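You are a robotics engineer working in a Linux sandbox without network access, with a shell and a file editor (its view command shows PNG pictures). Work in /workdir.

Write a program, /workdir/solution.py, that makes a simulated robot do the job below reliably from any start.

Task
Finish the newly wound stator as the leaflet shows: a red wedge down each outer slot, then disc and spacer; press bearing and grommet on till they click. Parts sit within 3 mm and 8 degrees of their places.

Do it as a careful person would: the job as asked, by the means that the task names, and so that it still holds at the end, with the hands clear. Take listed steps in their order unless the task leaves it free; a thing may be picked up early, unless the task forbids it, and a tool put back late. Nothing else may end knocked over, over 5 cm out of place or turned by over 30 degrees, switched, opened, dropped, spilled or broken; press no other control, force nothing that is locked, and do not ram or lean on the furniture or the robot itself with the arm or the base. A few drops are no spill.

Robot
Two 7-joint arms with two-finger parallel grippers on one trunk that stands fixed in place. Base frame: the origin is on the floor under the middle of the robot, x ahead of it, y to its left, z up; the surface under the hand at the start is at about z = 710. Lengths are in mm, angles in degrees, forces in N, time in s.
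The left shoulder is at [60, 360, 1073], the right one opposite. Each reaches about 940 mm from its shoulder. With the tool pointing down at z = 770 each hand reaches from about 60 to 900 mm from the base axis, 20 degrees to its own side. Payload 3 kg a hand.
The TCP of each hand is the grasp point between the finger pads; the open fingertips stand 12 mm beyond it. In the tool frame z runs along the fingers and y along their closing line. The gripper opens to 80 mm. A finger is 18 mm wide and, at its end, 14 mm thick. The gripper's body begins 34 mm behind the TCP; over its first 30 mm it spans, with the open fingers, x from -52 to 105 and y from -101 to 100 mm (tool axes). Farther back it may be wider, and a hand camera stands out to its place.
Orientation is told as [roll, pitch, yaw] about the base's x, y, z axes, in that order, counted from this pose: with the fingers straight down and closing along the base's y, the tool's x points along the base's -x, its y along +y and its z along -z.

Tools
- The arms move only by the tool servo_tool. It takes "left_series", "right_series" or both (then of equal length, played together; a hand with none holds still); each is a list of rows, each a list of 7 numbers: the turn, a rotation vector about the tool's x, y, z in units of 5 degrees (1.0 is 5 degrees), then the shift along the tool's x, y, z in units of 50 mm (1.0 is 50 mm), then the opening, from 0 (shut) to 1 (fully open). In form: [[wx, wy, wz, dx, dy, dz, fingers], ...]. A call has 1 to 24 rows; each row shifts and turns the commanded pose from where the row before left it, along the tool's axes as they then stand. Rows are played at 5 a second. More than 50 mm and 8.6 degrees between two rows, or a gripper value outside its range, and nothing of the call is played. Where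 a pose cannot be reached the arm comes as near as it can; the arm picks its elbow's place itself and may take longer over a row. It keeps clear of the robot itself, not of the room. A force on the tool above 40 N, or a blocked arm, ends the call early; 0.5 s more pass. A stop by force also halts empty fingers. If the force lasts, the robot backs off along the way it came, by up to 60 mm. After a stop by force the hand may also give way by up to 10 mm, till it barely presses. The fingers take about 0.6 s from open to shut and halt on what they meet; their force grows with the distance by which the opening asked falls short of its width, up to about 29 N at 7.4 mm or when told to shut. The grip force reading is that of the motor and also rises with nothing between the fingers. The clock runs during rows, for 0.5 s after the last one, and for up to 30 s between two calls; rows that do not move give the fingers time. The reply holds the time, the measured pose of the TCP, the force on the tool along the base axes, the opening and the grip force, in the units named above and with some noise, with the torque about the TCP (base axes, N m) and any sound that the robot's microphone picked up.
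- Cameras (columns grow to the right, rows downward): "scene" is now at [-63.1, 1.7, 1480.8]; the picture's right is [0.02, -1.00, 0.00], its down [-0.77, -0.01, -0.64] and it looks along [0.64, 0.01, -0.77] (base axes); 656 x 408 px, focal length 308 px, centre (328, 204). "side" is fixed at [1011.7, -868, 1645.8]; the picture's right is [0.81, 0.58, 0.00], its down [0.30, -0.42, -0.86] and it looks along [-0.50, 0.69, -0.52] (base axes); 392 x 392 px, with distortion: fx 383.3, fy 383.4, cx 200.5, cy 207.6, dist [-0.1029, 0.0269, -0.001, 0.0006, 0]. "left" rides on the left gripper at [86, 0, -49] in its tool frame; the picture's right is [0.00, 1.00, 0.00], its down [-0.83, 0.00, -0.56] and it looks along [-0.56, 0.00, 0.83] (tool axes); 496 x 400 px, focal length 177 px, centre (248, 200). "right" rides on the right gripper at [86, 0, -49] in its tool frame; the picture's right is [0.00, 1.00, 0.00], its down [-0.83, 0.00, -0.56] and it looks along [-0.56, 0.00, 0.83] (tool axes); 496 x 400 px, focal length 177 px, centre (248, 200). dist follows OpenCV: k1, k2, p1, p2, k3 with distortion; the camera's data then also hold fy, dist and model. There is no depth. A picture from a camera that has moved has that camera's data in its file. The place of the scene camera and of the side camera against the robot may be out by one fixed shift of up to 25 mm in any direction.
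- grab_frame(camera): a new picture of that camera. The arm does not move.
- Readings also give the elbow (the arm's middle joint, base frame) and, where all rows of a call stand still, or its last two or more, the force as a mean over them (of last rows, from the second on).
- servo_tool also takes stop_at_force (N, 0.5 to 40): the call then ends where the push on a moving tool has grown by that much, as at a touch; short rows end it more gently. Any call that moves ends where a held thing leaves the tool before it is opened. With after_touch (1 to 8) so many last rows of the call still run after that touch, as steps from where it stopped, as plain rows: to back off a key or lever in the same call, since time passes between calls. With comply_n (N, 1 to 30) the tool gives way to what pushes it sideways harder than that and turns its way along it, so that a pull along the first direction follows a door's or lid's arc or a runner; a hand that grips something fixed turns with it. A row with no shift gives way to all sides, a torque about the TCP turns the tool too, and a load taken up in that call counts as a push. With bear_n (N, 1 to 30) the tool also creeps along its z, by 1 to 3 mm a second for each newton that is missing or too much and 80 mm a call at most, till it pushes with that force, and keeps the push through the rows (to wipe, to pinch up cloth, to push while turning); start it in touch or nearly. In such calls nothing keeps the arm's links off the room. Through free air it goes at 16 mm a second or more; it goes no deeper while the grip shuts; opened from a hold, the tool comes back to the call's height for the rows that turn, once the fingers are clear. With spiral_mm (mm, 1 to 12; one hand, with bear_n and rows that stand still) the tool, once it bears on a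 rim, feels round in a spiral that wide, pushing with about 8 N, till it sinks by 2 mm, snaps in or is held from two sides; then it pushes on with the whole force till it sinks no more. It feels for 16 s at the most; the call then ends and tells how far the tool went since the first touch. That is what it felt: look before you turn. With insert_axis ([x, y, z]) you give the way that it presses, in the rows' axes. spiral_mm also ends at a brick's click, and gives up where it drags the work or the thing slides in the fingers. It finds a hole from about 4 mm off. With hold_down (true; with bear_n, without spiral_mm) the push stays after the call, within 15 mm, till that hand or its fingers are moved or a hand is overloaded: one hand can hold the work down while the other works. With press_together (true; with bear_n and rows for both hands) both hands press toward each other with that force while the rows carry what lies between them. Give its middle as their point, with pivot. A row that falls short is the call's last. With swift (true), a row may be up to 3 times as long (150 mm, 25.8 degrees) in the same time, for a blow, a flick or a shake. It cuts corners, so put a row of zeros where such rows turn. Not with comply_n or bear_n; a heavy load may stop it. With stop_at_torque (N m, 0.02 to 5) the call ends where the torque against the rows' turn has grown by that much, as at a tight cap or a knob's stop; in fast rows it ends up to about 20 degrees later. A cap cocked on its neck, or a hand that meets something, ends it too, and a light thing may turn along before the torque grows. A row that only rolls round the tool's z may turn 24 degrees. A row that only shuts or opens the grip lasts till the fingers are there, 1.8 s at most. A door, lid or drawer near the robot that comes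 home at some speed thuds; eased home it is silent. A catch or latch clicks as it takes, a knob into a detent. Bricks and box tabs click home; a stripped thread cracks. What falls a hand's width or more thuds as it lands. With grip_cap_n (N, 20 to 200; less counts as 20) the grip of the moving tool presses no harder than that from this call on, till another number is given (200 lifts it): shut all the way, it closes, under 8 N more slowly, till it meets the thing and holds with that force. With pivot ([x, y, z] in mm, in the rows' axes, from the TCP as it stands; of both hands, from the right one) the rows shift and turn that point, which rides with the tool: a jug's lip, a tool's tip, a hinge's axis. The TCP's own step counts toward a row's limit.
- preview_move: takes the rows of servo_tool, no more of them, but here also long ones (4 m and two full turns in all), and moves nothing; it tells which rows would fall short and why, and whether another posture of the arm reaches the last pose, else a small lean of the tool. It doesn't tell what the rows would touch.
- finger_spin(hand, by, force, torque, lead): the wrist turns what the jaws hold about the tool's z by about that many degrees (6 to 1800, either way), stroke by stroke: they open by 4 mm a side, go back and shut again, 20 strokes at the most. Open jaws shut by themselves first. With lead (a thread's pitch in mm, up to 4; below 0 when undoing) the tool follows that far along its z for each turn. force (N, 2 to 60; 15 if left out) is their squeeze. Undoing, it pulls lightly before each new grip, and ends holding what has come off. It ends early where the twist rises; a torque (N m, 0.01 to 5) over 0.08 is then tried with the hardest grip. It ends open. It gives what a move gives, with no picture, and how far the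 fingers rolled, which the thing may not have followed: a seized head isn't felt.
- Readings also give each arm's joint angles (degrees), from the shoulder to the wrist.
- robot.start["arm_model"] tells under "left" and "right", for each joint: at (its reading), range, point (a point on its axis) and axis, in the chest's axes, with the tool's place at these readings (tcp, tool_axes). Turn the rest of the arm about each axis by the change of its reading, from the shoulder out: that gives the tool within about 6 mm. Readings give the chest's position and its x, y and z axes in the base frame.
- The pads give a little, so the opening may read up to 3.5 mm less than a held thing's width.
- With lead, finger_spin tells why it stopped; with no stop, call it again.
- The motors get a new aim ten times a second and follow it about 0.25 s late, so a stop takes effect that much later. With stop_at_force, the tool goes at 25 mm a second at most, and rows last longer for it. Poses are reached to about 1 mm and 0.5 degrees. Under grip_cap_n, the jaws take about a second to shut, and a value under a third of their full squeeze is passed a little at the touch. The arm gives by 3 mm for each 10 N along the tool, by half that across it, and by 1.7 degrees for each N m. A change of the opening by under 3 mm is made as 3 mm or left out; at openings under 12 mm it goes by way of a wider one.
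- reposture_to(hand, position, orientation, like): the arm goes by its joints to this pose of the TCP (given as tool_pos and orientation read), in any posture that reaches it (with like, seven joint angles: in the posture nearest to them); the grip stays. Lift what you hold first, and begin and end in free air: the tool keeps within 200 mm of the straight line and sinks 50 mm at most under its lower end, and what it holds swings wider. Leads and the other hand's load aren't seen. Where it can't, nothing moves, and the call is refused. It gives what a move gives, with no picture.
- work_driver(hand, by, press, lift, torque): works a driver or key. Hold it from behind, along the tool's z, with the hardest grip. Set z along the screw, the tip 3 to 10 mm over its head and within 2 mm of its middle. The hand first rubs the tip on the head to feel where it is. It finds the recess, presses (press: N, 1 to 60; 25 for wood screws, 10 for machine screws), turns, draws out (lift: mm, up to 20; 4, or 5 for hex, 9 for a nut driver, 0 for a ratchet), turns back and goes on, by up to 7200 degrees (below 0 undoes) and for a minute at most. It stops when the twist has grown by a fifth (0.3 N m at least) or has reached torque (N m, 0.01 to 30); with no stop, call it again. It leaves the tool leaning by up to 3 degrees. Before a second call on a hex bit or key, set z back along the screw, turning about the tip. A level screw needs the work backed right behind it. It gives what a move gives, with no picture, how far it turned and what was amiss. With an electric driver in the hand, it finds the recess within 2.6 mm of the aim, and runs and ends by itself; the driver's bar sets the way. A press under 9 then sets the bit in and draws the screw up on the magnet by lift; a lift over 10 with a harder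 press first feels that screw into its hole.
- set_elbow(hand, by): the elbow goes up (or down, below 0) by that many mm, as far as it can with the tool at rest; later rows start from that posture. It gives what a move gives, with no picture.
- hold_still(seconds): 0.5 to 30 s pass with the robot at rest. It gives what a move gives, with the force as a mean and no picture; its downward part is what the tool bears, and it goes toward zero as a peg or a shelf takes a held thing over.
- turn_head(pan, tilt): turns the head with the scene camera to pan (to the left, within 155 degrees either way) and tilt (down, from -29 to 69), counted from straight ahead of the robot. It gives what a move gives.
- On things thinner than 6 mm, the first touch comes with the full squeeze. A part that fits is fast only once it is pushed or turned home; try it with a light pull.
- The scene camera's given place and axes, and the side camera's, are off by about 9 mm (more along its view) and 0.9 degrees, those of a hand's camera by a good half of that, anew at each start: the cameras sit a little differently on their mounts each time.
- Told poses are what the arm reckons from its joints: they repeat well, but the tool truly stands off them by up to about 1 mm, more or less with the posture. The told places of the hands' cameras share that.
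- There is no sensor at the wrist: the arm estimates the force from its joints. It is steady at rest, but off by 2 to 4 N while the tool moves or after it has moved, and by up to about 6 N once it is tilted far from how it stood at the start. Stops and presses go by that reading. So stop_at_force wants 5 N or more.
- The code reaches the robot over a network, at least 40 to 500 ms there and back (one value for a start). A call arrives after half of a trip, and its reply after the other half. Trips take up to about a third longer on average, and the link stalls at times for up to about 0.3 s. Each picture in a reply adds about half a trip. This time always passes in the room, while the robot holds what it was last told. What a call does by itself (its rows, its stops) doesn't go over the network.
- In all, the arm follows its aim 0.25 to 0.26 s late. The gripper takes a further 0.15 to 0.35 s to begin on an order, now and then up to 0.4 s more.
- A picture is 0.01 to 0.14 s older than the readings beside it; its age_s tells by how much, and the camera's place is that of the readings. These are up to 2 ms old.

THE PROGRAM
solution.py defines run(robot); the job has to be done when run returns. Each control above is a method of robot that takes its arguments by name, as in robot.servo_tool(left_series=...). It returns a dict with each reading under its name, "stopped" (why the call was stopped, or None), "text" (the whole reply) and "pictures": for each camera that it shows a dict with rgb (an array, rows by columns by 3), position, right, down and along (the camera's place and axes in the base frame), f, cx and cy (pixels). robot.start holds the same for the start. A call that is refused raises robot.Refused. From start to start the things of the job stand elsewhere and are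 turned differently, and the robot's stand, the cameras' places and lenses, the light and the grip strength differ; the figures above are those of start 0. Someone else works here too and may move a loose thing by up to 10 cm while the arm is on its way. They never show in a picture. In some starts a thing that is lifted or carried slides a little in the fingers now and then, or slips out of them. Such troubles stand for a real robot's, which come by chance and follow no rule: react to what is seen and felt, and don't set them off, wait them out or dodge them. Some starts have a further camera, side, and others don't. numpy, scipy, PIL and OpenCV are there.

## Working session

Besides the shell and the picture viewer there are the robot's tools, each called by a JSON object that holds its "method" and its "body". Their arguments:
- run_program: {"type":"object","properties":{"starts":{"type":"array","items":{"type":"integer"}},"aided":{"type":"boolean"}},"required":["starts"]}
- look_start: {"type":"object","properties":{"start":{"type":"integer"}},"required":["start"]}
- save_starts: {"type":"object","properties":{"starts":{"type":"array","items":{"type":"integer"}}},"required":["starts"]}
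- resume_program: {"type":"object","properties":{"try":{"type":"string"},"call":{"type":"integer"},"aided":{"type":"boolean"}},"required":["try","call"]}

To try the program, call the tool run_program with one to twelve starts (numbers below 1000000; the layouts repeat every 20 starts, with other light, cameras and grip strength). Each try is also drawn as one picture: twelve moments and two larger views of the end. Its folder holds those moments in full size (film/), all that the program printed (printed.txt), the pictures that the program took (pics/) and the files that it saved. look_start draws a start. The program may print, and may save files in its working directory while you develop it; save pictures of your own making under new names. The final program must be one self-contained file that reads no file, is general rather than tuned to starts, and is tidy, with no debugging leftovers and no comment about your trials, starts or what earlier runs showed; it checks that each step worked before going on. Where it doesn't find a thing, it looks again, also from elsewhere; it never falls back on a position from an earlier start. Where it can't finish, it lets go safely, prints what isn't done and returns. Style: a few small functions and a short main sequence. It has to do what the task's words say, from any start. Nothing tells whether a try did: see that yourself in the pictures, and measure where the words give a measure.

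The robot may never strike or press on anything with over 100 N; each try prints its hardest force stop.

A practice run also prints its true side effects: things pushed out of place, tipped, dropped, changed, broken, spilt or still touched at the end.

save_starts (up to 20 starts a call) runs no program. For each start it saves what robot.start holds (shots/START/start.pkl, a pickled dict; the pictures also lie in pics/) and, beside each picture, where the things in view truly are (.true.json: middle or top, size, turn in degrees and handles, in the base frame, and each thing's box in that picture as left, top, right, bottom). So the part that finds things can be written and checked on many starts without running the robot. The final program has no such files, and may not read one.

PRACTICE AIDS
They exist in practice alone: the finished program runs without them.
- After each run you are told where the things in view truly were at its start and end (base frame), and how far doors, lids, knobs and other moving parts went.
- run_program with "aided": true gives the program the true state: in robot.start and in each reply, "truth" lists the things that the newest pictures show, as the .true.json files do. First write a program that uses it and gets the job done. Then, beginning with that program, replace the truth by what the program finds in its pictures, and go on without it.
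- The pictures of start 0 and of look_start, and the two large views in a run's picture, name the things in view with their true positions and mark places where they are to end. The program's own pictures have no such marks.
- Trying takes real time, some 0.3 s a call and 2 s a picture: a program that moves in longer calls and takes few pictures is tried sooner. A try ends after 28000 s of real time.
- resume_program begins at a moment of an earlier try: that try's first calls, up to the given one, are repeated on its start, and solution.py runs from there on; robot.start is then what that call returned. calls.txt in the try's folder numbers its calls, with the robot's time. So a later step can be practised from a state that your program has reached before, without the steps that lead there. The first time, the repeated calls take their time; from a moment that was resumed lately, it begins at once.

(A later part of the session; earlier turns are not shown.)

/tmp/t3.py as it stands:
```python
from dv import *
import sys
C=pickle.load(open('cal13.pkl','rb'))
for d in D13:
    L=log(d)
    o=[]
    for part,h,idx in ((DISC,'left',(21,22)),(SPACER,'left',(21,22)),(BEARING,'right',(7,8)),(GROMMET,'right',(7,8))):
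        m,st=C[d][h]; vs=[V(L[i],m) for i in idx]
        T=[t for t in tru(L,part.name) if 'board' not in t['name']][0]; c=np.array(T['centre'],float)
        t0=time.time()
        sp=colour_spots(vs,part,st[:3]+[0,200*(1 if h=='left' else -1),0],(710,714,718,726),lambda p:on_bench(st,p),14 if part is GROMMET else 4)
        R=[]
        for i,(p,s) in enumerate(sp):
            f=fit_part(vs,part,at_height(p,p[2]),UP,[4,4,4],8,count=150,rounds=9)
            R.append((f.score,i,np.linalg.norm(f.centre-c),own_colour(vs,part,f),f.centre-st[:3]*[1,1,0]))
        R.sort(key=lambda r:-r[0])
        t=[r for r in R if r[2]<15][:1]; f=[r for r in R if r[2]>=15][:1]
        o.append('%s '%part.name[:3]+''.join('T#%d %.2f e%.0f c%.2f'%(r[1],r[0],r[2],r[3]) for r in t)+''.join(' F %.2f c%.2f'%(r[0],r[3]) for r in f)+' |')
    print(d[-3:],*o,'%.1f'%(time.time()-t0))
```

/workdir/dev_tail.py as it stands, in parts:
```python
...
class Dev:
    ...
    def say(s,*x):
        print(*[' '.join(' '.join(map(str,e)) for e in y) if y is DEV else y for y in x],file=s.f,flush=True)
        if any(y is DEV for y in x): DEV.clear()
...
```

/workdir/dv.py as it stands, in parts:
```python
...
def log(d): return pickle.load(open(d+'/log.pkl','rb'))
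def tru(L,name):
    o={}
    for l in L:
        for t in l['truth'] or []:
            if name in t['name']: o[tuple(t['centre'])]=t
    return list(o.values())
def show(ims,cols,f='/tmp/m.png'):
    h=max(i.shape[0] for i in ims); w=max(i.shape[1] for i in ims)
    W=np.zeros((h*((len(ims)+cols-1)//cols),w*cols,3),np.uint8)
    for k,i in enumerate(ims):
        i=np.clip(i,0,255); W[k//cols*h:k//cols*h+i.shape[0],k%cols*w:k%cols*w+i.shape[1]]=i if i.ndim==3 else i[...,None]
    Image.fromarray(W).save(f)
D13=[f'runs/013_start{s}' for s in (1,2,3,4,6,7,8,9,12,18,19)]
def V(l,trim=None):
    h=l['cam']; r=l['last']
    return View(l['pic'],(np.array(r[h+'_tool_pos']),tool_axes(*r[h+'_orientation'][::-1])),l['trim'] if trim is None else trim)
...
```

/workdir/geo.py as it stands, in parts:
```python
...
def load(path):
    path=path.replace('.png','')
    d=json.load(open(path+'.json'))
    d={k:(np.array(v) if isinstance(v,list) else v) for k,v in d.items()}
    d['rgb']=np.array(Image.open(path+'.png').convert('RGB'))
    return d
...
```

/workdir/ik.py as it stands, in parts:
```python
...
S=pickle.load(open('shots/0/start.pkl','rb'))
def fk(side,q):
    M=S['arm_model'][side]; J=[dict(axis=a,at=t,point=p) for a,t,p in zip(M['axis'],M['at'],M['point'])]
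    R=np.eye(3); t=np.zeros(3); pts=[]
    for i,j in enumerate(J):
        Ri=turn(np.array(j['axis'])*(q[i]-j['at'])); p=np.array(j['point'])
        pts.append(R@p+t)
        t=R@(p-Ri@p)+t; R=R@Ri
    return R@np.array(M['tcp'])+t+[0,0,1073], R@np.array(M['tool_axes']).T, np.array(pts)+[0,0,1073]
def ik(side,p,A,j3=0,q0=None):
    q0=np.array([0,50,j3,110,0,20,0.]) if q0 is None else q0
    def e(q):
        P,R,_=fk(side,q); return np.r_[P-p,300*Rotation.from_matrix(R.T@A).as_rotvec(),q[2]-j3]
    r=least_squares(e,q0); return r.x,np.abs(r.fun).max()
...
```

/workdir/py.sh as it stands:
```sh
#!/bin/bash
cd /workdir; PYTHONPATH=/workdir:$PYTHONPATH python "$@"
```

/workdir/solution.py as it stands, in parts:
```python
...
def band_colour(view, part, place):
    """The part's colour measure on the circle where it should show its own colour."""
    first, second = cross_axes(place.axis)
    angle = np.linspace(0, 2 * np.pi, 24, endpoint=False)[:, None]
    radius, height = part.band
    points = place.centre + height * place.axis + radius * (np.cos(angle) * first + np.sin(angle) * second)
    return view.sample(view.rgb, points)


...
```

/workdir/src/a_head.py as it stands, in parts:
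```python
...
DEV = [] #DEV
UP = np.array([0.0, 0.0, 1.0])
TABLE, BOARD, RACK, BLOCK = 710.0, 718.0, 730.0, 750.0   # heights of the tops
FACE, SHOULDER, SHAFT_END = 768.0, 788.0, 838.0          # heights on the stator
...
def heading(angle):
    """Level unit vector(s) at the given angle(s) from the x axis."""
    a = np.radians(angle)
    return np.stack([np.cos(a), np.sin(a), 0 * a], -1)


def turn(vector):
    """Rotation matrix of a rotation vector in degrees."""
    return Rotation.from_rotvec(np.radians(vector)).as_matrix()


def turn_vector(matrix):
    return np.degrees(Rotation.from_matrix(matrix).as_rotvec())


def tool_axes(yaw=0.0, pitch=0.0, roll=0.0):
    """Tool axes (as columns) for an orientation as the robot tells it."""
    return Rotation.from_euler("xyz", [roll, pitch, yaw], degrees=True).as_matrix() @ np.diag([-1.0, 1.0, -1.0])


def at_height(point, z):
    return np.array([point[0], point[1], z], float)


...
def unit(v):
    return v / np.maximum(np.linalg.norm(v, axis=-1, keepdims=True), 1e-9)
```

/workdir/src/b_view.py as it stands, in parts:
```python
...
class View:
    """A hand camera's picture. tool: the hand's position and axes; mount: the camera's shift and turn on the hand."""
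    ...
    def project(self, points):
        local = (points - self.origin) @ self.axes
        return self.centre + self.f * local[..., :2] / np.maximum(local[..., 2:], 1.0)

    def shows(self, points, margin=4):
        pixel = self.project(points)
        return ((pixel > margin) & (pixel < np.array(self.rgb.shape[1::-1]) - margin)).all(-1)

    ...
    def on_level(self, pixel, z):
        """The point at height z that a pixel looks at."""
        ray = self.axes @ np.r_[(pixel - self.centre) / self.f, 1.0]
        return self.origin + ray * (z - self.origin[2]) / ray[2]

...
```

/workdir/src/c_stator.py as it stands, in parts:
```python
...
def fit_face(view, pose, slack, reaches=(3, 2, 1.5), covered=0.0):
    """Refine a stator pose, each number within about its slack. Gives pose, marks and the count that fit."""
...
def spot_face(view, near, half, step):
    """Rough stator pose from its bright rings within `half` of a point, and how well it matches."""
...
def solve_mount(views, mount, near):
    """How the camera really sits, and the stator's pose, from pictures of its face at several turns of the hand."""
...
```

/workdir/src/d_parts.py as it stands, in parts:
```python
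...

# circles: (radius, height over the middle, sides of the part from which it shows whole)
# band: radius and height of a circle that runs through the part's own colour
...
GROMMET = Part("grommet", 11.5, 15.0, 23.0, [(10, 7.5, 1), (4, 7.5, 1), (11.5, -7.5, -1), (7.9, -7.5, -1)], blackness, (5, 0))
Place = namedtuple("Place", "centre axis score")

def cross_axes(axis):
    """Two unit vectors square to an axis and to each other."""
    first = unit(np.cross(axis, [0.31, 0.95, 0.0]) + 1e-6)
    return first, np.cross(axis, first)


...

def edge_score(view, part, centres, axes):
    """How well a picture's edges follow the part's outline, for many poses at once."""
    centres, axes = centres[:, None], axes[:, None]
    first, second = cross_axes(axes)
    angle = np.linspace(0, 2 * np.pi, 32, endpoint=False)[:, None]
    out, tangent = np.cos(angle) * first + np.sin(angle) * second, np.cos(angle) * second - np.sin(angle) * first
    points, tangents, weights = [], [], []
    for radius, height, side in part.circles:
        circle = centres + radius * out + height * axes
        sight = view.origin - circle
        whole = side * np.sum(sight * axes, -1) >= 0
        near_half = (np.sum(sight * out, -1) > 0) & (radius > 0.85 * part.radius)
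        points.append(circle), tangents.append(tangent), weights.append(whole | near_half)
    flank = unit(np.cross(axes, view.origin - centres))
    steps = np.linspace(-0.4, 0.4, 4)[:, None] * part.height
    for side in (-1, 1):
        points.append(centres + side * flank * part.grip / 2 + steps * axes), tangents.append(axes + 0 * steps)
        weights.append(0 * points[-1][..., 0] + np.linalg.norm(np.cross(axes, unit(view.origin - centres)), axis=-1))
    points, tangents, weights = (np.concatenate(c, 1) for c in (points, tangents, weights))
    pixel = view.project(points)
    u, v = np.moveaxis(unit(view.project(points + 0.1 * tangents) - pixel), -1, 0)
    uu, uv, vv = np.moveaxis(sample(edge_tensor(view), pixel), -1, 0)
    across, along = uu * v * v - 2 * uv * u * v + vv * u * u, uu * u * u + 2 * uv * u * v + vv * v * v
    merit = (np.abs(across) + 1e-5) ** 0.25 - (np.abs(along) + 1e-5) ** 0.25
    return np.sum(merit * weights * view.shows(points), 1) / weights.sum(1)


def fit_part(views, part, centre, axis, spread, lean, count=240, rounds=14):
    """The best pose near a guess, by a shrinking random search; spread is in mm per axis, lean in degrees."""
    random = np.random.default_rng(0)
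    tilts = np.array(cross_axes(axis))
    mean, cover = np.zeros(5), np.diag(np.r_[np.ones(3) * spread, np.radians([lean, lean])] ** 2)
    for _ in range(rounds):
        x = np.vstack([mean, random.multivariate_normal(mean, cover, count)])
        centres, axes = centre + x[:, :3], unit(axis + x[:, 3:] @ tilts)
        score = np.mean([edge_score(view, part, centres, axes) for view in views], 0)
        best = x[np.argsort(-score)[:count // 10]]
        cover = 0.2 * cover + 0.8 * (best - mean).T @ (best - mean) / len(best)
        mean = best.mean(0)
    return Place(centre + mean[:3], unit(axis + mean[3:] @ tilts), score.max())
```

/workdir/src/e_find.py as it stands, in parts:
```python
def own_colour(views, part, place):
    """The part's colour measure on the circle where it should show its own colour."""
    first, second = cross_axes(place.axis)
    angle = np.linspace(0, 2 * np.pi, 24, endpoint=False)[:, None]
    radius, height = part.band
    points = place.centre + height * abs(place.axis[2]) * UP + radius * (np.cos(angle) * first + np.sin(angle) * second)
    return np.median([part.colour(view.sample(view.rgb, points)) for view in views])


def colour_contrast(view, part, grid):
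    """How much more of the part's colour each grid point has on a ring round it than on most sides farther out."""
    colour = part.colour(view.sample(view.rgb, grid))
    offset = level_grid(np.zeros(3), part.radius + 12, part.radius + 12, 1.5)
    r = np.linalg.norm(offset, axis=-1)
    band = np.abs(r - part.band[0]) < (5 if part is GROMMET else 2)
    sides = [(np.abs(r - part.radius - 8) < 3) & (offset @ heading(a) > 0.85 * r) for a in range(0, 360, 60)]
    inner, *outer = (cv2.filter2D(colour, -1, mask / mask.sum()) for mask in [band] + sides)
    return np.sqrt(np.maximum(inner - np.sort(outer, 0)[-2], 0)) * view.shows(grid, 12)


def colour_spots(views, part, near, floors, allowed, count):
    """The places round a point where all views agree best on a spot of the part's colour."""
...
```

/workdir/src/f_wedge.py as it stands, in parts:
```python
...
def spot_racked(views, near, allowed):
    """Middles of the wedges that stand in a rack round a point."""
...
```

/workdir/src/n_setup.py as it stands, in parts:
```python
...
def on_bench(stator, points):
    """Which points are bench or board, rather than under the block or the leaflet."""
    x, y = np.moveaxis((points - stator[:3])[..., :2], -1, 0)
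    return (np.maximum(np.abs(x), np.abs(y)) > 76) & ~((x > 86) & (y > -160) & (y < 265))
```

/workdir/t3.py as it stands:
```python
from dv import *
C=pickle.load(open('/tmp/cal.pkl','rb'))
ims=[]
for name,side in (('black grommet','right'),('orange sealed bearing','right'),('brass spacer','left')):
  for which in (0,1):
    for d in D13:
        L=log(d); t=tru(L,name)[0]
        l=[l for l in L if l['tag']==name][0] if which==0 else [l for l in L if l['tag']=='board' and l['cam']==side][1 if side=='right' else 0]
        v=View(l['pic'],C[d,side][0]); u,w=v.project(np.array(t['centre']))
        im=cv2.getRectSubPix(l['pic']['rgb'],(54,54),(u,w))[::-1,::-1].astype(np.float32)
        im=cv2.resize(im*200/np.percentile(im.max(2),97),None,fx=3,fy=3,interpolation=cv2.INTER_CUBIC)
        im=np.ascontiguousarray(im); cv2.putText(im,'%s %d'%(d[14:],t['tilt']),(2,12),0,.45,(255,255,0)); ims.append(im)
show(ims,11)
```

```bash
cd /workdir; python - <<'E'
s=open('src/d_parts.py').read()
s=s.replace('''def edge_score(view, part, centres, axes):
    """How well a picture's edges follow the part's outline, for many poses at once."""''','''def edge_score(view, part, centres, axes, merit):
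    """How well a picture's edges follow the part's outline, for many poses at once."""''')
s=s.replace('''    merit = (np.abs(across) + 1e-5) ** 0.25 - (np.abs(along) + 1e-5) ** 0.25
    return np.sum(merit * weights * view.shows(points), 1) / weights.sum(1)
''','''    return np.sum(merit(np.abs(across), np.abs(along)) * weights * view.shows(points), 1) / weights.sum(1)


def sharpness(across, along):
    """Peaks on an edge; good for placing an outline."""
    return (across + 1e-5) ** 0.25 - (along + 1e-5) ** 0.25


def alignment(across, along):
    """Near 1 on any edge that runs the right way, however faint; good for telling a part from other things."""
    return (across - 3 * along) / (across + 3 * along + 3e-4)
''')
s=s.replace('edge_score(view, part, centres, axes) for view','edge_score(view, part, centres, axes, sharpness) for view')
s=s.replace('''    return Place(centre + mean[:3], unit(axis + mean[3:] @ tilts), score.max())''','''    centre, axis = centre + mean[:3], unit(axis + mean[3:] @ tilts)
    return Place(centre, axis, np.mean([edge_score(view, part, centre[None], axis[None], alignment) for view in views]))''')
s=s.replace('''        best = x[np.argsort(-score)[:count // 10]]''','''        score -= 0.002 * np.sum((x / spread) ** 2, 1)
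        best = x[np.argsort(-score)[:count // 10]]''')
s=s.replace('''    mean, cover = np.zeros(5), np.diag(np.r_[np.ones(3) * spread, np.radians([lean, lean])] ** 2)''','''    spread = np.r_[np.ones(3) * spread, np.radians([lean, lean])]
    mean, cover = np.zeros(5), np.diag(spread ** 2)''')
open('src/d_parts.py','w').write(s)
E
./py.sh /tmp/t3.py
```

```text
rt1 dis T#0 0.78 e2 c0.20 F -0.05 c0.00 | spa T#0 0.73 e2 c0.27 F 0.49 c0.45 | bea T#0 0.33 e5 c0.36 F 0.02 c0.17 | gro T#0 0.40 e1 c-1.83 F 0.57 c-1.93 | 1.7
rt2 dis T#0 0.73 e2 c0.19 F -0.08 c-0.04 | spa T#0 0.76 e1 c0.29 F -0.02 c0.43 | bea T#0 0.73 e2 c0.29 F -0.07 c0.16 | gro T#0 0.81 e2 c-1.87 F 0.39 c-1.78 | 1.7
rt3 dis T#0 0.79 e1 c0.14 F 0.02 c-0.09 | spa T#0 0.64 e2 c0.25 F -0.01 c0.39 | bea T#0 0.90 e3 c0.36 F -0.04 c0.15 | gro T#0 0.81 e2 c-2.21 F 0.07 c-2.39 | 1.7
rt4 dis T#0 0.80 e2 c0.18 F 0.45 c-0.22 | spa T#0 0.77 e3 c0.26 F 0.67 c0.41 | bea T#0 0.79 e1 c0.36 F -0.06 c0.17 | gro T#0 0.75 e1 c-2.16 F 0.59 c-2.21 | 1.6
rt6 dis T#0 0.77 e2 c0.16 F -0.13 c-0.03 | spa T#0 0.67 e7 c0.29 F -0.04 c0.41 | bea T#0 0.79 e1 c0.40 F -0.07 c0.19 | gro T#0 0.64 e2 c-1.69 F 0.63 c-2.22 | 1.7
rt7 dis T#0 0.75 e2 c0.20 F 0.09 c-0.14 | spa T#0 0.75 e1 c0.23 F -0.04 c0.39 | bea T#0 0.46 e2 c0.41 F -0.05 c0.21 | gro T#0 0.49 e3 c-1.50 F 0.50 c-2.06 | 1.7
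rt8 dis T#0 0.72 e2 c0.21 F 0.08 c-0.02 | spa T#0 0.67 e1 c0.24 F -0.06 c0.41 | bea T#0 0.64 e1 c0.40 F -0.03 c0.19 | gro T#9 0.37 e1 c-1.47 F 0.46 c-2.02 | 1.6
rt9 dis T#0 0.71 e0 c0.21 F -0.14 c-0.05 | spa T#0 0.65 e1 c0.26 F 0.54 c0.40 | bea T#0 0.54 e1 c0.39 F -0.06 c0.17 | gro T#0 0.81 e1 c-1.86 F 0.54 c-1.83 | 1.7
t12 dis T#0 0.79 e2 c0.18 F 0.03 c-0.02 | spa T#0 0.69 e1 c0.30 F -0.03 c0.44 | bea T#0 0.79 e2 c0.39 F -0.05 c-0.07 | gro T#0 0.82 e1 c-1.96 F 0.51 c-2.26 | 1.6
t18 dis T#0 0.78 e2 c0.15 F -0.05 c-0.09 | spa T#0 0.64 e3 c0.24 F -0.04 c0.38 | bea T#0 0.54 e1 c0.34 F -0.03 c0.17 | gro T#0 0.84 e1 c-2.05 F 0.44 c-1.64 | 1.7
t19 dis T#0 0.77 e2 c0.15 F -0.09 c-0.23 | spa T#0 0.75 e0 c0.24 F -0.03 c0.36 | bea T#0 0.23 e4 c0.30 F -0.04 c0.21 | gro T#4 0.69 e2 c-2.04 F 0.74 c-1.87 | 1.6
```

```bash
cd /workdir; cat > /tmp/t4.py <<'E'
from dv import *
C=pickle.load(open('cal13.pkl','rb'))
ims=[]
for d in D13:
    L=log(d)
    for part,h,idx in ((GROMMET,'right',(7,8)),):
        m,st=C[d][h]; vs=[V(L[i],m) for i in idx]
        T=[t for t in tru(L,part.name) if 'board' not in t['name']][0]; c=np.array(T['centre'],float)
        sp=colour_spots(vs,part,st[:3]+[0,-200,0],(710,714,718,726),lambda p:on_bench(st,p),14)
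        R=[]
        for i,(p,s) in enumerate(sp):
            f=fit_part(vs,part,at_height(p,p[2]),UP,[4,4,4],8,count=150,rounds=9)
            if f.score>0.2 and np.linalg.norm(f.centre-c)>15: R.append('%.2f %s %s'%(f.score,(p-st[:3]*[1,1,0]).round().astype(int),(f.centre-p).round().astype(int)))
    print(d[-3:],*R)
E
./py.sh /tmp/t4.py
```

```text
rt1 0.57 [  81 -132  718] [ 0 -5  0] 0.45 [-51 -82 734] [2 0 7] 0.35 [ 38 -77 734] [-6  5 -4]
rt2 0.39 [-54 -82 734] [-1 -3 10]
rt3
rt4 0.35 [ 39 -77 734] [-7  4 -2] 0.59 [  14 -194  722] [-3 -3 -1]
rt6 0.36 [-50 -80 734] [-5 -1  6] 0.63 [   8 -162  722] [-5 -4  2]
rt7 0.50 [  82 -100  718] [ 2 12 -5]
rt8 0.46 [ 82 -11 718] [ 1 -7 -2] 0.43 [   2 -197  726] [ 0  0 -5]
rt9 0.39 [-48 -80 734] [-1  0  6] 0.54 [ 76 -26 734] [-6 -9  0]
t12 0.42 [-48 -82 734] [-5 -1  8] 0.23 [ 38 -77 734] [-2  0  3] 0.51 [   9 -172  718] [-7 -4  1]
t18 0.44 [-50 -80 734] [-4 -2  8] 0.33 [ 39 -77 734] [2 1 1]
t19 0.74 [  69 -144  734] [ 2  1 -2] 0.35 [-54 -82 734] [3 2 7] 0.32 [ 30 -78 734] [-1  1  3]
```

```bash
cd /workdir; cat ik.py | head -50; cat > /tmp/t5.py <<'E'
from dv import *
L=log('runs/018_start4')
print([(i,l['cam'][0],int(l['last'][l['cam']+'_tool_pos'][2]),int(l['last'][l['cam']+'_grip_width'])) for i,l in enumerate(L)])
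show([L[i]['pic']['rgb'] for i in (11,14,16,18,32,46)],3)
E
./py.sh /tmp/t5.py
```

```text
from dv import *
S=pickle.load(open('shots/0/start.pkl','rb'))
def fk(side,q):
    M=S['arm_model'][side]; J=[dict(axis=a,at=t,point=p) for a,t,p in zip(M['axis'],M['at'],M['point'])]
    R=np.eye(3); t=np.zeros(3); pts=[]
    for i,j in enumerate(J):
        Ri=turn(np.array(j['axis'])*(q[i]-j['at'])); p=np.array(j['point'])
        pts.append(R@p+t)
        t=R@(p-Ri@p)+t; R=R@Ri
    return R@np.array(M['tcp'])+t+[0,0,1073], R@np.array(M['tool_axes']).T, np.array(pts)+[0,0,1073]
def ik(side,p,A,j3=0,q0=None):
    q0=np.array([0,50,j3,110,0,20,0.]) if q0 is None else q0
    def e(q):
        P,R,_=fk(side,q); return np.r_[P-p,300*Rotation.from_matrix(R.T@A).as_rotvec(),q[2]-j3]
    r=least_squares(e,q0); return r.x,np.abs(r.fun).max()
if __name__=='__main__':
    print(fk('left',S['left_joint angles'])[:2])
    for x in (456,506,556):
        for y in (-252,-120,20,120,220,252,320):
            print(x,y,*[ '%4.0f(%d)'%(ik('left',np.array([x,y,748.]),tool_axes(0,-30),j3)[0][5],j3) for j3 in (-40,-20,0,20,40)], ik('left',np.array([x,y,748.]),tool_axes(0,-30),0)[0].round())
[(0, 'r', 1030, 79), (1, 'l', 879, 79), (2, 'l', 880, 79), (3, 'l', 864, 79), (4, 'l', 875, 79), (5, 'l', 889, 79), (6, 'l', 874, 79), (7, 'l', 865, 79), (8, 'l', 899, 41), (9, 'l', 801, 41), (10, 'l', 781, 41), (11, 'l', 870, 25), (12, 'l', 809, 25), (13, 'l', 804, 25), (14, 'l', 828, 38), (15, 'l', 900, 42), (16, 'l', 792, 42), (17, 'l', 773, 42), (18, 'l', 868, 27), (19, 'l', 807, 27), (20, 'l', 804, 27), (21, 'l', 829, 41), (22, 'r', 879, 79), (23, 'r', 879, 79), (24, 'r', 865, 79), (25, 'r', 875, 79), (26, 'r', 888, 79), (27, 'r', 875, 79), (28, 'r', 865, 79), (29, 'r', 900, 49), (30, 'r', 792, 49), (31, 'r',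 774, 49), (32, 'r', 862, 34), (33, 'r', 853, 34), (34, 'r', 803, 33), (35, 'r', 827, 47), (36, 'r', 812, 17), (37, 'r', 812, 18), (38, 'r', 812, 18), (39, 'r', 811, 18), (40, 'r', 811, 18), (41, 'r', 811, 18), (42, 'r', 867, 17), (43, 'r', 899, 36), (44, 'r', 795, 36), (45, 'r', 774, 36), (46, 'r', 868, 14), (47, 'r', 857, 22), (48, 'r', 845, 21), (49, 'r', 870, 34), (50, 'r', 855, 0), (51, 'r', 855, 0), (52, 'r', 855, 0), (53, 'r', 855, 0), (54, 'r', 854, 0), (55, 'r', 854, 0), (56, 'r', 865, 0)]
```

View /tmp/m.png

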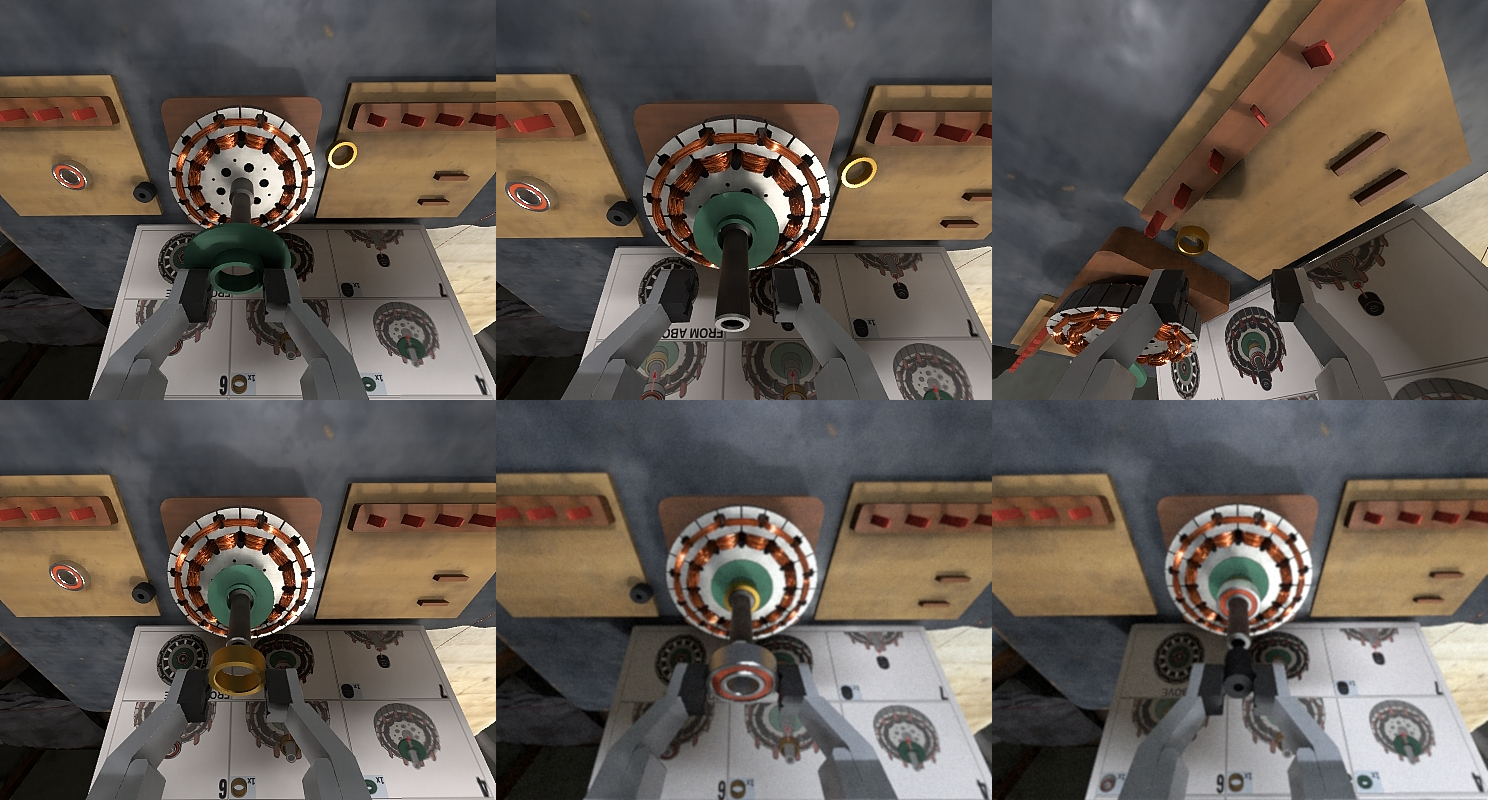

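```bash
cd /workdir; cat > /tmp/t6.py <<'E'
from ik import *
LO=np.array([-164,-99,-164,6,-164,-33,-209]); HI=np.array([164,99,164,174,164,179,119])
def follow(side,poses,q):
    q=np.array(q,float); worst=99
    P,R,_=fk(side,q)
    for p,A in poses:
        sp=turn_vector(R.T@A); P0,R0=P,R
        for t in np.linspace(0,1,14)[1:]:
            pp,AA=P0+t*(p-P0),R0@turn(t*sp); qq=q.copy()
            r=least_squares(lambda x:np.r_[fk(side,x)[0]-pp,300*Rotation.from_matrix(fk(side,x)[1].T@AA).as_rotvec(),0.05*(x-qq)],q); q=r.x
            worst=min(worst,(q-LO).min(),(HI-q).min())
        P,R=p,A
    return q.round(),round(worst),fk(side,q)[2][[3,5,6]].round().tolist()
for side,s in (('right',-1),('left',1)):
    q0=ik(side,np.array([560,200*s,900.]),tool_axes(),0)[0]
    print(side,q0.round())
    for name,A in (('roll',tool_axes(0,0,-90*s)),('camup',tool_axes(90*s,90)),('camdown',tool_axes(-90*s,-90))):
        for x in (450,550):
            print(name,A[:,2].round(),A[:,0].round(),*follow(side,[(np.array([x,200*s,1020.]),A),(np.array([x,12*s,1020.]),A)],q0))
    for sx,sy in ((515,100*s),(615,-100*s)):
      for a in (105,135):
        A=tool_axes(a*s,90); p=np.array([sx,sy,791.])+73*heading(a*s)
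        print('wedge',sx,sy,a,A[:,2].round(1),*follow(side,[(np.array([sx-80,sy+200*s,950.]),tool_axes(75*s)),(p+120*UP,A),(p,A)],q0))
print(fk('right',S['right_joint angles'])[2].round(), S['right_tool_pos'])
E
./py.sh /tmp/t6.py
```

```text
right [ 18.  11.  -0. 132.  -0.  36.  18.]
roll [ 0.  1. -0.] [-1.  0.  0.] [ 16.   4.   6. 145. 109.  78. -61.] 24 [[158.0, -323.0, 1382.0], [407.0, -219.0, 1097.0], [450.0, -112.0, 1020.0]]
roll [ 0.  1. -0.] [-1.  0.  0.] [  6.  17.  12. 127. 103.  77. -56.] 40 [[225.0, -325.0, 1352.0], [500.0, -219.0, 1093.0], [550.0, -112.0, 1020.0]]
camup [-0.  1. -0.] [0. 0. 1.] [ 13.   4.   9. 145. 109.  78.  29.] 24 [[158.0, -324.0, 1382.0], [407.0, -219.0, 1097.0], [450.0, -112.0, 1020.0]]
camup [-0.  1. -0.] [0. 0. 1.] [  7.  17.  12. 127. 103.  77.  34.] 42 [[225.0, -324.0, 1352.0], [500.0, -219.0, 1093.0], [550.0, -112.0, 1020.0]]
camdown [ 0.  1. -0.] [ 0. -0. -1.] [  20.    4.    2.  145.  109.   79. -151.] 20 [[157.0, -321.0, 1382.0], [407.0, -219.0, 1097.0], [450.0, -112.0, 1020.0]]
camdown [ 0.  1. -0.] [ 0. -0. -1.] [   7.   17.   11.  127.  103.   77. -146.] 32 [[225.0, -323.0, 1353.0], [500.0, -219.0, 1093.0], [550.0, -112.0, 1020.0]]
wedge 515 -100 105 [ 0.3  1.  -0. ] [ 14.  42. -14. 136. 109.  98.   6.] 16 [[329.0, -313.0, 1253.0], [434.0, -368.0, 878.0], [470.0, -267.0, 791.0]]
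wedge 515 -100 135 [ 0.7  0.7 -0. ] [ 34.  40. -15. 154. 156. 105.   4.] 8 [[291.0, -233.0, 1266.0], [313.0, -294.0, 879.0], [393.0, -222.0, 791.0]]
wedge 615 100 105 [ 0.3  1.  -0. ] [  9.  52.  15. 109. 119.  70.  11.] 16 [[351.0, -294.0, 1205.0], [527.0, -166.0, 877.0], [570.0, -67.0, 791.0]]
wedge 615 100 135 [ 0.7  0.7 -0. ] [ 26.  46.   9. 123. 167.  77.  -4.] -5 [[309.0, -224.0, 1235.0], [421.0, -102.0, 879.0], [493.0, -22.0, 791.0]]
left [ 18.  11.  -0. 132.  -0.  36.  18.]
roll [ 0. -1. -0.] [-1.  0.  0.] [ 16.   4.   6. 145. 109.  78. -61.] 24 [[158.0, 323.0, 1382.0], [407.0, 219.0, 1097.0], [450.0, 112.0, 1020.0]]
roll [ 0. -1. -0.] [-1.  0.  0.] [  6.  17.  13. 127. 103.  77. -56.] 40 [[225.0, 325.0, 1352.0], [500.0, 219.0, 1093.0], [550.0, 112.0, 1020.0]]
camup [-0. -1. -0.] [ 0. -0.  1.] [ 13.   4.   9. 145. 109.  78.  29.] 24 [[158.0, 324.0, 1382.0], [407.0, 219.0, 1097.0], [450.0, 112.0, 1020.0]]
camup [-0. -1. -0.] [ 0. -0.  1.] [  7.  17.  12. 127. 103.  77.  34.] 42 [[225.0, 324.0, 1352.0], [500.0, 219.0, 1093.0], [550.0, 112.0, 1020.0]]
camdown [ 0. -1. -0.] [ 0.  0. -1.] [  20.    4.    2.  145.  109.   79. -151.] 20 [[157.0, 321.0, 1382.0], [407.0, 219.0, 1097.0], [450.0, 112.0, 1020.0]]
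camdown [ 0. -1. -0.] [ 0.  0. -1.] [   7.   17.   11.  127.  103.   77. -146.] 32 [[225.0, 323.0, 1352.0], [500.0, 219.0, 1093.0], [550.0, 112.0, 1020.0]]
wedge 515 100 105 [ 0.3 -1.  -0. ] [ 14.  42. -14. 136. 109.  98.   6.] 16 [[329.0, 313.0, 1253.0], [434.0, 368.0, 879.0], [470.0, 267.0, 791.0]]
wedge 515 100 135 [ 0.7 -0.7 -0. ] [ 34.  40. -15. 154. 156. 105.   4.] 8 [[291.0, 233.0, 1266.0], [313.0, 294.0, 879.0], [393.0, 222.0, 791.0]]
wedge 615 -100 105 [ 0.3 -1.  -0. ] [  9.  52.  15. 109. 119.  70.  11.] 16 [[351.0, 294.0, 1205.0], [526.0, 166.0, 877.0], [570.0, 67.0, 791.0]]
wedge 615 -100 135 [ 0.7 -0.7 -0. ] [ 26.  46.   9. 123. 167.  77.  -4.] -5 [[309.0, 224.0, 1235.0], [421.0, 102.0, 879.0], [493.0, 22.0, 791.0]]
[[  60. -360. 1073.]
 [  60. -360. 1073.]
 [ -23. -367. 1378.]
 [  56. -354. 1400.]
 [ 428. -295. 1289.]
 [ 428. -295. 1289.]
 [ 515. -282. 1182.]] [515.1, -281.4, 1081.6]
```

```bash
cd /workdir; python - <<'E'
s=open('src/d_parts.py').read()
a=s.index('# circles: (radius'); b=s.index('def cross_axes')
s=s[:a]+'''# grip: width where it is held; overlap: how far down its side the fingers reach; seat: height of its middle when fitted
# circles: (radius, height over the middle, side of the part from which it shows whole)
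# band: radius and height of a circle on which the colour measure is at least `pale`
Part = namedtuple("Part", "name radius height grip overlap seat circles colour band pale")
DISC = Part("disc", 28.0, 10.0, 27.0, 4.0, 773.0, [(13.5, 5, 1), (10.7, 5, 1), (28, -4, 0), (10.7, -5, -1)],
            greenness, (21, -3), 0.06)
SPACER = Part("spacer", 14.5, 10.0, 29.0, 4.0, 783.0, [(r, 5 * s, s) for r in (14.4, 10.7) for s in (1, -1)],
              yellowness, (12.6, 5), 0.12)
BEARING = Part("bearing", 17.5, 11.0, 35.0, 8.0, 794.0, [(r, 5.4 * s, s) for r in (17.2, 14.8, 10.9, 7.9) for s in (1, -1)],
               orangeness, (12.8, 5), 0.17)
GROMMET = Part("grommet", 11.5, 15.0, 23.0, 6.5, 835.0, [(10, 7.5, 1), (4, 7.5, 1), (11.5, -7.5, -1), (7.9, -7.5, -1)],
               blackness, (5, 0), -2.4)
WEDGE = Part("wedge", 17.0, 2.0, 8.0, 3.0, 767.0, [], redness, (2, 1), 0.2)

# axis: where the part's upper side faces; along: the way a wedge's length runs
Place = namedtuple("Place", "centre axis score along", defaults=[np.zeros(3)])


'''+s[b:]
open('src/d_parts.py','w').write(s)
s=open('src/e_find.py').read()
s=s.replace('''def colour_contrast''','''def fit_ring(views, part, guess, quick=False):
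    """The pose of a ring that lies near the guess, whichever way up."""
    def best_of(axes):
        return max((fit_part(views, part, guess, axis, 4, 9, count=120, rounds=8) for axis in axes), key=lambda p: p.score)

    axes = [UP] + [unit(2 * UP + heading(a)) for a in range(0, 0 if quick else 360, 90)]
    place = best_of(axes + [-axis for axis in axes if part in (DISC, GROMMET)])
    if not quick:
        if place.score < 0.4:
            place = max(place, best_of(heading(np.arange(0, 360, 30))), key=lambda p: p.score)
        place = fit_part(views, part, place.centre, place.axis, 2, 5)
    if part in (SPACER, BEARING) and place.axis[2] < 0:
        place = place._replace(axis=-place.axis)
    return place if own_colour(views, part, place) > part.pale else place._replace(score=0.0)


def colour_contrast''')
s=s.replace("points = place.centre + height * abs(place.axis[2]) * UP + radius","points = place.centre + height * place.axis + radius")
open('src/e_find.py','w').write(s)
E
cat > /tmp/t7.py <<'E'
from dv import *
C=pickle.load(open('cal13.pkl','rb')); rng=np.random.default_rng(1)
for d in D13:
    L=log(d); o=[]
    for part,h,idx in ((DISC,'left',(25,26)),(SPACER,'left',(27,28)),(BEARING,'right',(11,12)),(GROMMET,'right',(13,14))):
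        m,st=C[d][h]; vs=[V(L[i],m) for i in idx]
        T=[t for t in L[idx[1]]['truth'] if part.name in t['name'] and 'board' not in t['name']][0]; c=np.array(T['centre'],float)
        t0=time.time(); f=fit_ring(vs,part,c+rng.normal(0,2.5,3))
        o.append('%s %.2f e%.1f t%d/%d c%.2f |'%(part.name[:3],f.score,np.linalg.norm(f.centre-c),np.degrees(np.arccos(f.axis[2])),T['tilt'],own_colour(vs,part,f)))
    print(d[-3:],*o,'%.1f'%(time.time()-t0))
E
./py.sh /tmp/t7.py
```

```text
rt1 dis 0.81 e2.1 t0/0 c0.20 | spa 0.81 e1.7 t1/0 c0.28 | bea 0.54 e2.0 t20/19 c0.40 | gro 0.53 e0.6 t20/22 c-1.89 | 1.0
rt2 dis 0.75 e1.3 t2/0 c0.19 | spa 0.77 e0.1 t2/0 c0.30 | bea 0.78 e1.3 t1/0 c0.31 | gro 0.86 e1.1 t2/0 c-1.90 | 1.0
rt3 dis 0.72 e1.0 t1/0 c0.14 | spa 0.73 e1.8 t2/0 c0.27 | bea 0.88 e0.5 t16/17 c0.38 | gro 0.80 e2.6 t24/23 c-2.15 | 1.1
rt4 dis 0.78 e1.3 t0/0 c0.18 | spa 0.82 e0.9 t0/0 c0.28 | bea 0.76 e2.6 t0/0 c0.28 | gro 0.76 e0.8 t3/0 c-2.12 | 1.1
rt6 dis 0.78 e1.3 t0/0 c0.16 | spa 0.77 e1.5 t2/0 c0.30 | bea 0.76 e0.9 t0/0 c0.33 | gro 0.77 e1.3 t178/180 c-1.75 | 1.0
rt7 dis 0.78 e0.9 t2/0 c0.20 | spa 0.83 e0.6 t0/0 c0.24 | bea 0.70 e1.3 t0/0 c0.39 | gro 0.76 e1.2 t178/180 c-1.76 | 1.0
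rt8 dis 0.66 e1.8 t0/0 c0.21 | spa 0.80 e1.7 t0/0 c0.26 | bea 0.60 e1.4 t1/0 c0.40 | gro 0.79 e0.6 t1/0 c-1.74 | 1.1
rt9 dis 0.69 e0.6 t0/0 c0.22 | spa 0.60 e1.2 t2/0 c0.26 | bea 0.61 e0.8 t0/0 c0.39 | gro 0.84 e1.9 t2/0 c-1.70 | 1.1
t12 dis 0.78 e0.8 t1/0 c0.18 | spa 0.80 e1.4 t1/0 c0.32 | bea 0.75 e1.7 t0/0 c0.33 | gro 0.75 e0.8 t31/30 c-1.94 | 1.0
t18 dis 0.79 e1.9 t1/0 c0.15 | spa 0.82 e1.0 t1/0 c0.28 | bea 0.75 e0.6 t0/0 c0.33 | gro 0.76 e0.7 t22/24 c-2.00 | 1.0
t19 dis 0.81 e0.5 t2/0 c0.15 | spa 0.82 e0.6 t1/0 c0.26 | bea 0.34 e1.8 t29/27 c0.37 | gro 0.79 e0.4 t3/0 c-1.98 | 1.0
```

```bash
cd /workdir; cp -r src /tmp/src_before; cat > src/g_room.py <<'E'


# ---------------------------------------------------------------- keeping clear of things

def box_points(*spans):
    return np.stack(np.meshgrid(*(np.linspace(a, b, 2 + int(abs(b - a) / 9)) for a, b in spans)), -1).reshape(-1, 3)


FINGERTIP = np.array([0.0, 0.0, 12.0])
GRIPPER = np.concatenate([box_points((-20, 20), (-101, 101), (-90, -34)),     # body
                          box_points((-32, 32), (-65, 65), (-130, -65)),      # wrist
                          box_points((-52, -31), (-16, 16), (-85, -43)),      # plug
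                          box_points((20, 105), (-25, 25), (-70, -34))])      # camera


class Bench:
    """What stands on the table: the stator on its block, the leaflet behind it, and a rack on either side."""

    def __init__(self, middle):
        self.middle = at_height(middle, 0)
        self.racks = {}    # side: middle and heading
        self.wedges = {}   # side: the wedges that are left in its rack, nearest to the stator first

    def distance(self, points):
        """Rough distance of points from these things."""
        x, y, z = np.moveaxis(points - self.middle, -1, 0)
        r = np.hypot(x, y)
        distances = [np.max([np.abs(x) - 70, np.abs(y) - 70, z - BLOCK], 0),
                     np.maximum(r - 66, z - FACE - 16),
                     np.maximum(r - 8, z - SHAFT_END),
                     np.max([0.866 * (91 - x) + 0.5 * (z - TABLE), np.abs(y - 52) - 210, z - 976], 0)]
        for middle, yaw in self.racks.values():
            across, along = (np.abs((points - middle) @ heading(yaw + a)) for a in (0, 90))
            distances.append(np.max([across - 12, along - 93, z - RACK], 0))
        return np.min(distances, 0)

    def clearance(self, pos, axes, opening):
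        fingers = [box_points((-9, 9), (s * opening / 2, s * (opening / 2 + 14)), (-34, 12)) for s in (-1, 1)]
        return self.distance(pos + np.vstack([GRIPPER, *fingers]) @ axes.T).min()

    def in_sight(self, points, views):
        """Which points lie in the open and aren't hidden from any of the views."""
        return np.all([self.distance(points + t * unit(view.origin - points)) > -1 for view in views for t in (0, 40, 80)], 0)
E
cat > src/m_hand.py <<'E'


# ---------------------------------------------------------------- moving

class Unfinished(Exception):
    """A step that could not be done."""


class Slipped(Exception):
    """The thing in the fingers has left them."""


class Hand:
    """One arm with its gripper and camera."""

    def __init__(self, robot, side):
        self.robot, self.side, self.reading = robot, side, robot.start
        self.sign = 1 if side == "left" else -1
        self.opening = float(np.clip(self.width, 0, 80))
        told = robot.start["pictures"][side]
        self.mount = np.r_[self.axes.T @ (told["position"] - self.pos),
                           turn_vector(self.axes.T @ np.stack([told["right"], told["down"], told["along"]], 1))]
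        self.other = None    # the other hand
        self.stator = None   # pose of the stator's face as this hand last measured it

    @property
    def pos(self):
        return np.array(self.reading[self.side + "_tool_pos"])

    @property
    def axes(self):
        return tool_axes(*self.reading[self.side + "_orientation"][::-1])

    @property
    def width(self):
        return self.reading[self.side + "_grip_width"]

    @property
    def tip(self):
        return self.pos + self.axes @ FINGERTIP

    def play(self, steps, **options):
        """Play steps of (turn, shift) in the tool's axes. True if they ran to their end."""
        rows = [[*map(float, np.r_[np.asarray(w) / 5, np.asarray(d) / 50]), self.opening / 80] for w, d in steps]
        for first in range(0, len(rows), 24):
            self.reading = self.robot.servo_tool(**{self.side + "_series": rows[first:first + 24]}, **options)
            if "held thing left" in self.reading["text"]:
                raise Slipped
            if self.reading["stopped"]:
                return False
        return True

    def steps(self, poses, stride):
        """Steps that lead in straight lines through poses of (position, axes)."""
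        steps, pos, axes = [], self.pos, self.axes
        for to_pos, to_axes in poses:
            spin = turn_vector(axes.T @ to_axes)
            count = int(np.ceil(max(np.linalg.norm(to_pos - pos) / stride, np.linalg.norm(spin) / 8, 1)))
            steps += [(spin / count, (axes @ turn(spin * i / count)).T @ (to_pos - pos) / count) for i in range(count)]
            pos, axes = to_pos, to_axes
        return steps

    def move(self, pos, axes=None, stride=40, **options):
        return self.play(self.steps([(pos, self.axes if axes is None else axes)], stride), **options)

    def stay(self, rows, **options):
        return self.play([(np.zeros(3), np.zeros(3))] * rows, **options)

    def feel_down(self, z, stride=2):
        """Lower the fingertips to a height, or until they touch something. True if they got there."""
        return self.move(self.pos + (z - self.tip[2]) * UP, stride=stride, stop_at_force=5)

    def travel(self, pos, axes, over=870.0):
        """Up to a safe height, across and down, with the other hand out of the way."""
        self.other.park()
        over = max(over, pos[2])
        for _ in range(2):
            poses = [(at_height(self.pos, over), self.axes)] if self.pos[2] < over - 3 else []
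            poses += [(at_height(pos, over), axes)] + ([(pos, axes)] if pos[2] < over - 1 else [])
            self.play(self.steps(poses, 40))
            if np.linalg.norm(self.pos - pos) < 5 and np.linalg.norm(turn_vector(axes.T @ self.axes)) < 3:
                return
            self.robot.say('TRAVEL FAILED',pos,self.pos,self.reading['stopped'],self.reading[self.side+'_joint angles']) #DEV
            self.park()
        raise Unfinished(f"the {self.side} hand could not get to {np.round(pos)}")

    def settle(self, point, target, axes, tolerance):
        """Bring a point (tool frame) onto a level target, within a tolerance across and along the closing line.

        The arm lands up to 0.5 mm off its aim; a short wiggle draws that error anew."""
        across = unit(axes[:, 1] * [1, 1, 0])
        frame = np.stack([np.cross(across, UP), across])
        for attempt in range(12):
            error = target - self.pos - self.axes @ point
            if (np.abs(frame @ error) < np.array(tolerance) * (1 + attempt / 12)).all() and abs(error[2]) < 1:
                break
            goal = target - axes @ point
            self.play(self.steps([(goal + 2.2 * heading(137.0 * attempt), axes), (goal, axes)], 40))
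        DEV.append(('settle',attempt)) #DEV

    def grip(self, opening):
        """Set the opening in mm and wait for the fingers."""
        self.opening = opening
        self.stay(4)

    def look(self):
        picture = self.robot.grab_frame(camera=self.side)["pictures"][self.side]
        self.robot.log(self) #DEV
        return View(picture, (self.pos, self.axes), self.mount)

    def park(self):
        """Out of the other hand's way, and back into the arm's plain posture."""
        rest = [590, 560 * self.sign, 1000]
        if np.linalg.norm(self.pos - rest) > 20:
            self.move(at_height(self.pos, max(self.pos[2], 950)))
            self.reading = self.robot.reposture_to(hand=self.side, position=rest, orientation=[0, 0, 0],
                                                   like=[-20, 10, 0, 120, 0, 50, -20])
E
cat > src/n_setup.py <<'E'


# ---------------------------------------------------------------- getting to know the bench

def find_stator(hand):
    """Rough middle of the stator's face, looked for from several places."""
    for x, y in ((560, 0), (560, 130), (560, -130), (450, 0), (660, 0), (450, 200), (450, -200)):
        hand.travel(np.array([x, y, 1030.0]), tool_axes(), over=1000)
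        view = hand.look()
        pose, score = spot_face(view, hand.pos, 170, 1.5)
        if score > 0.42:
            return at_height(view.on_level(view.project(pose[:3]), FACE), FACE)
    raise Unfinished("the stator was not found")


def calibrate(hand, near):
    """Find how the hand's camera really sits, and with it the stator's pose."""
    for extra in (0, 20, 40):
        views = []
        for yaw, pitch, ahead, aside, z in ((0, 0, 15, 55, 880), (0, 0, 15, -55, 880), (-70, 0, 15, 0, 865), (-70, 30, 50, 0, 875),
                                            (0, -20, 10, 0, 890), (70, 30, 50, 0, 875), (70, 0, 15, 0, 865)):
            hand.travel(at_height(near + ahead * heading(yaw) + [0, aside, 0], z + extra), tool_axes(yaw, pitch), over=865)
            views.append(hand.look())
        solved = solve_mount(views, hand.mount, near)
        if solved:
            hand.mount, hand.stator = solved
            hand.robot.say(hand.side,hand.mount,hand.stator) #DEV
            return
    raise Unfinished(f"the {hand.side} camera could not be calibrated")


def measure_stator(hand, view, covered=0.0):
    """Update the hand's idea of the stator's pose from a close picture; the stator can turn on its block."""
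    for guess in (lambda: hand.stator, lambda: respot(view, hand.stator)):
        pose, _, count = fit_face(view, guess(), [3, 3, 0.4, 0.05, 0.05, 3], covered=covered)
        DEV.append(('face',count)) #DEV
        if count > (35 if covered else 60):
            hand.stator = np.r_[pose[:3], 0, 0, pose[5]]
            return


def respot(view, old):
    """A fresh rough pose, with the turn kept nearest to the old one."""
    pose = spot_face(view, old[:3], 30, 0.8)[0]
    return np.r_[view.on_level(view.project(pose[:3]), old[2]), 0, 0, old[5] + (pose[5] - old[5] + 30) % 60 - 30]


def look_twice(hand, point, z=880):
    """Two pictures of the surroundings of a point, from either side of it."""
    views = []
    for aside in sorted((-45, 45), key=lambda y: abs(point[1] + y - hand.pos[1])):
        hand.travel(at_height(point + [10, aside, 0], z), tool_axes())
        views.append(hand.look())
    return views


def survey_rack(hand, bench, side):
    """Find the wedges that stand in the rack on one side, and with them the rack."""
    for ahead in (0, -70, 60):
        near = bench.middle + [ahead, side * 210, 0]
        found = spot_racked(look_twice(hand, near), near - [30, 0, 0],
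                            lambda p: (bench.distance(p) > 3) & (side * (p - bench.middle)[..., 1] > 0))
        bench.wedges[side] = sorted(found, key=lambda p: side * p[1])
        if len(found) > 1:
            dx, dy = side * (bench.wedges[side][-1] - bench.wedges[side][0])[:2]
            yaw = np.degrees(np.arctan2(-dx, dy))
            bench.racks[side] = bench.wedges[side][-1] - 80 * side * heading(yaw + 90), yaw
        if found:
            return
E
cat > src/p_fetch.py <<'E'


# ---------------------------------------------------------------- fetching a loose part

SEARCH = ((0, 210), (60, 270), (-110, 170), (-120, 0), (-20, 390), (-190, 280), (-200, 60))   # from the stator, outward


def fit_loose(views, part, guess, quick=False):
    return fit_flat(views, guess) if part is WEDGE else fit_ring(views, part, guess, quick)


def guesses(hand, bench, part):
    """Places where the part may lie, with the hand to go there; looks farther and farther round for more."""
    for ahead, aside in SEARCH:
        for seeker in (hand, hand.other):
            near = bench.middle + [ahead, seeker.sign * aside, 0]
            views = look_twice(seeker, near)
            spots = colour_spots(views, part, near, lambda points: bench.in_sight(points, views))
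            places = sorted((fit_loose(views, part, spot, quick=True) for spot in spots), key=lambda p: -p.score)
            hand.robot.say(' survey',part.name,*['%.2f%s'%(p.score,(p.centre-bench.middle).round()) for p in places[:4]]) #DEV
            yield from ((seeker, place.centre) for place in places[:3] if place.score > 0.15)


def grasp_point(part, place, axes):
    """Where the fingertips go. A flat wedge is taken by the end that lies toward the camera."""
    point = place.centre + min(part.height / 2 - part.overlap, 0 if lies_level(place) else -2) * UP
    if part is WEDGE:
        return point + 14 * place.along * np.sign(place.along @ axes[:, 0])
    return point + (part.height / 2 - part.overlap) * UP if lies_level(place) else point
E
```

```text
(no output)
```

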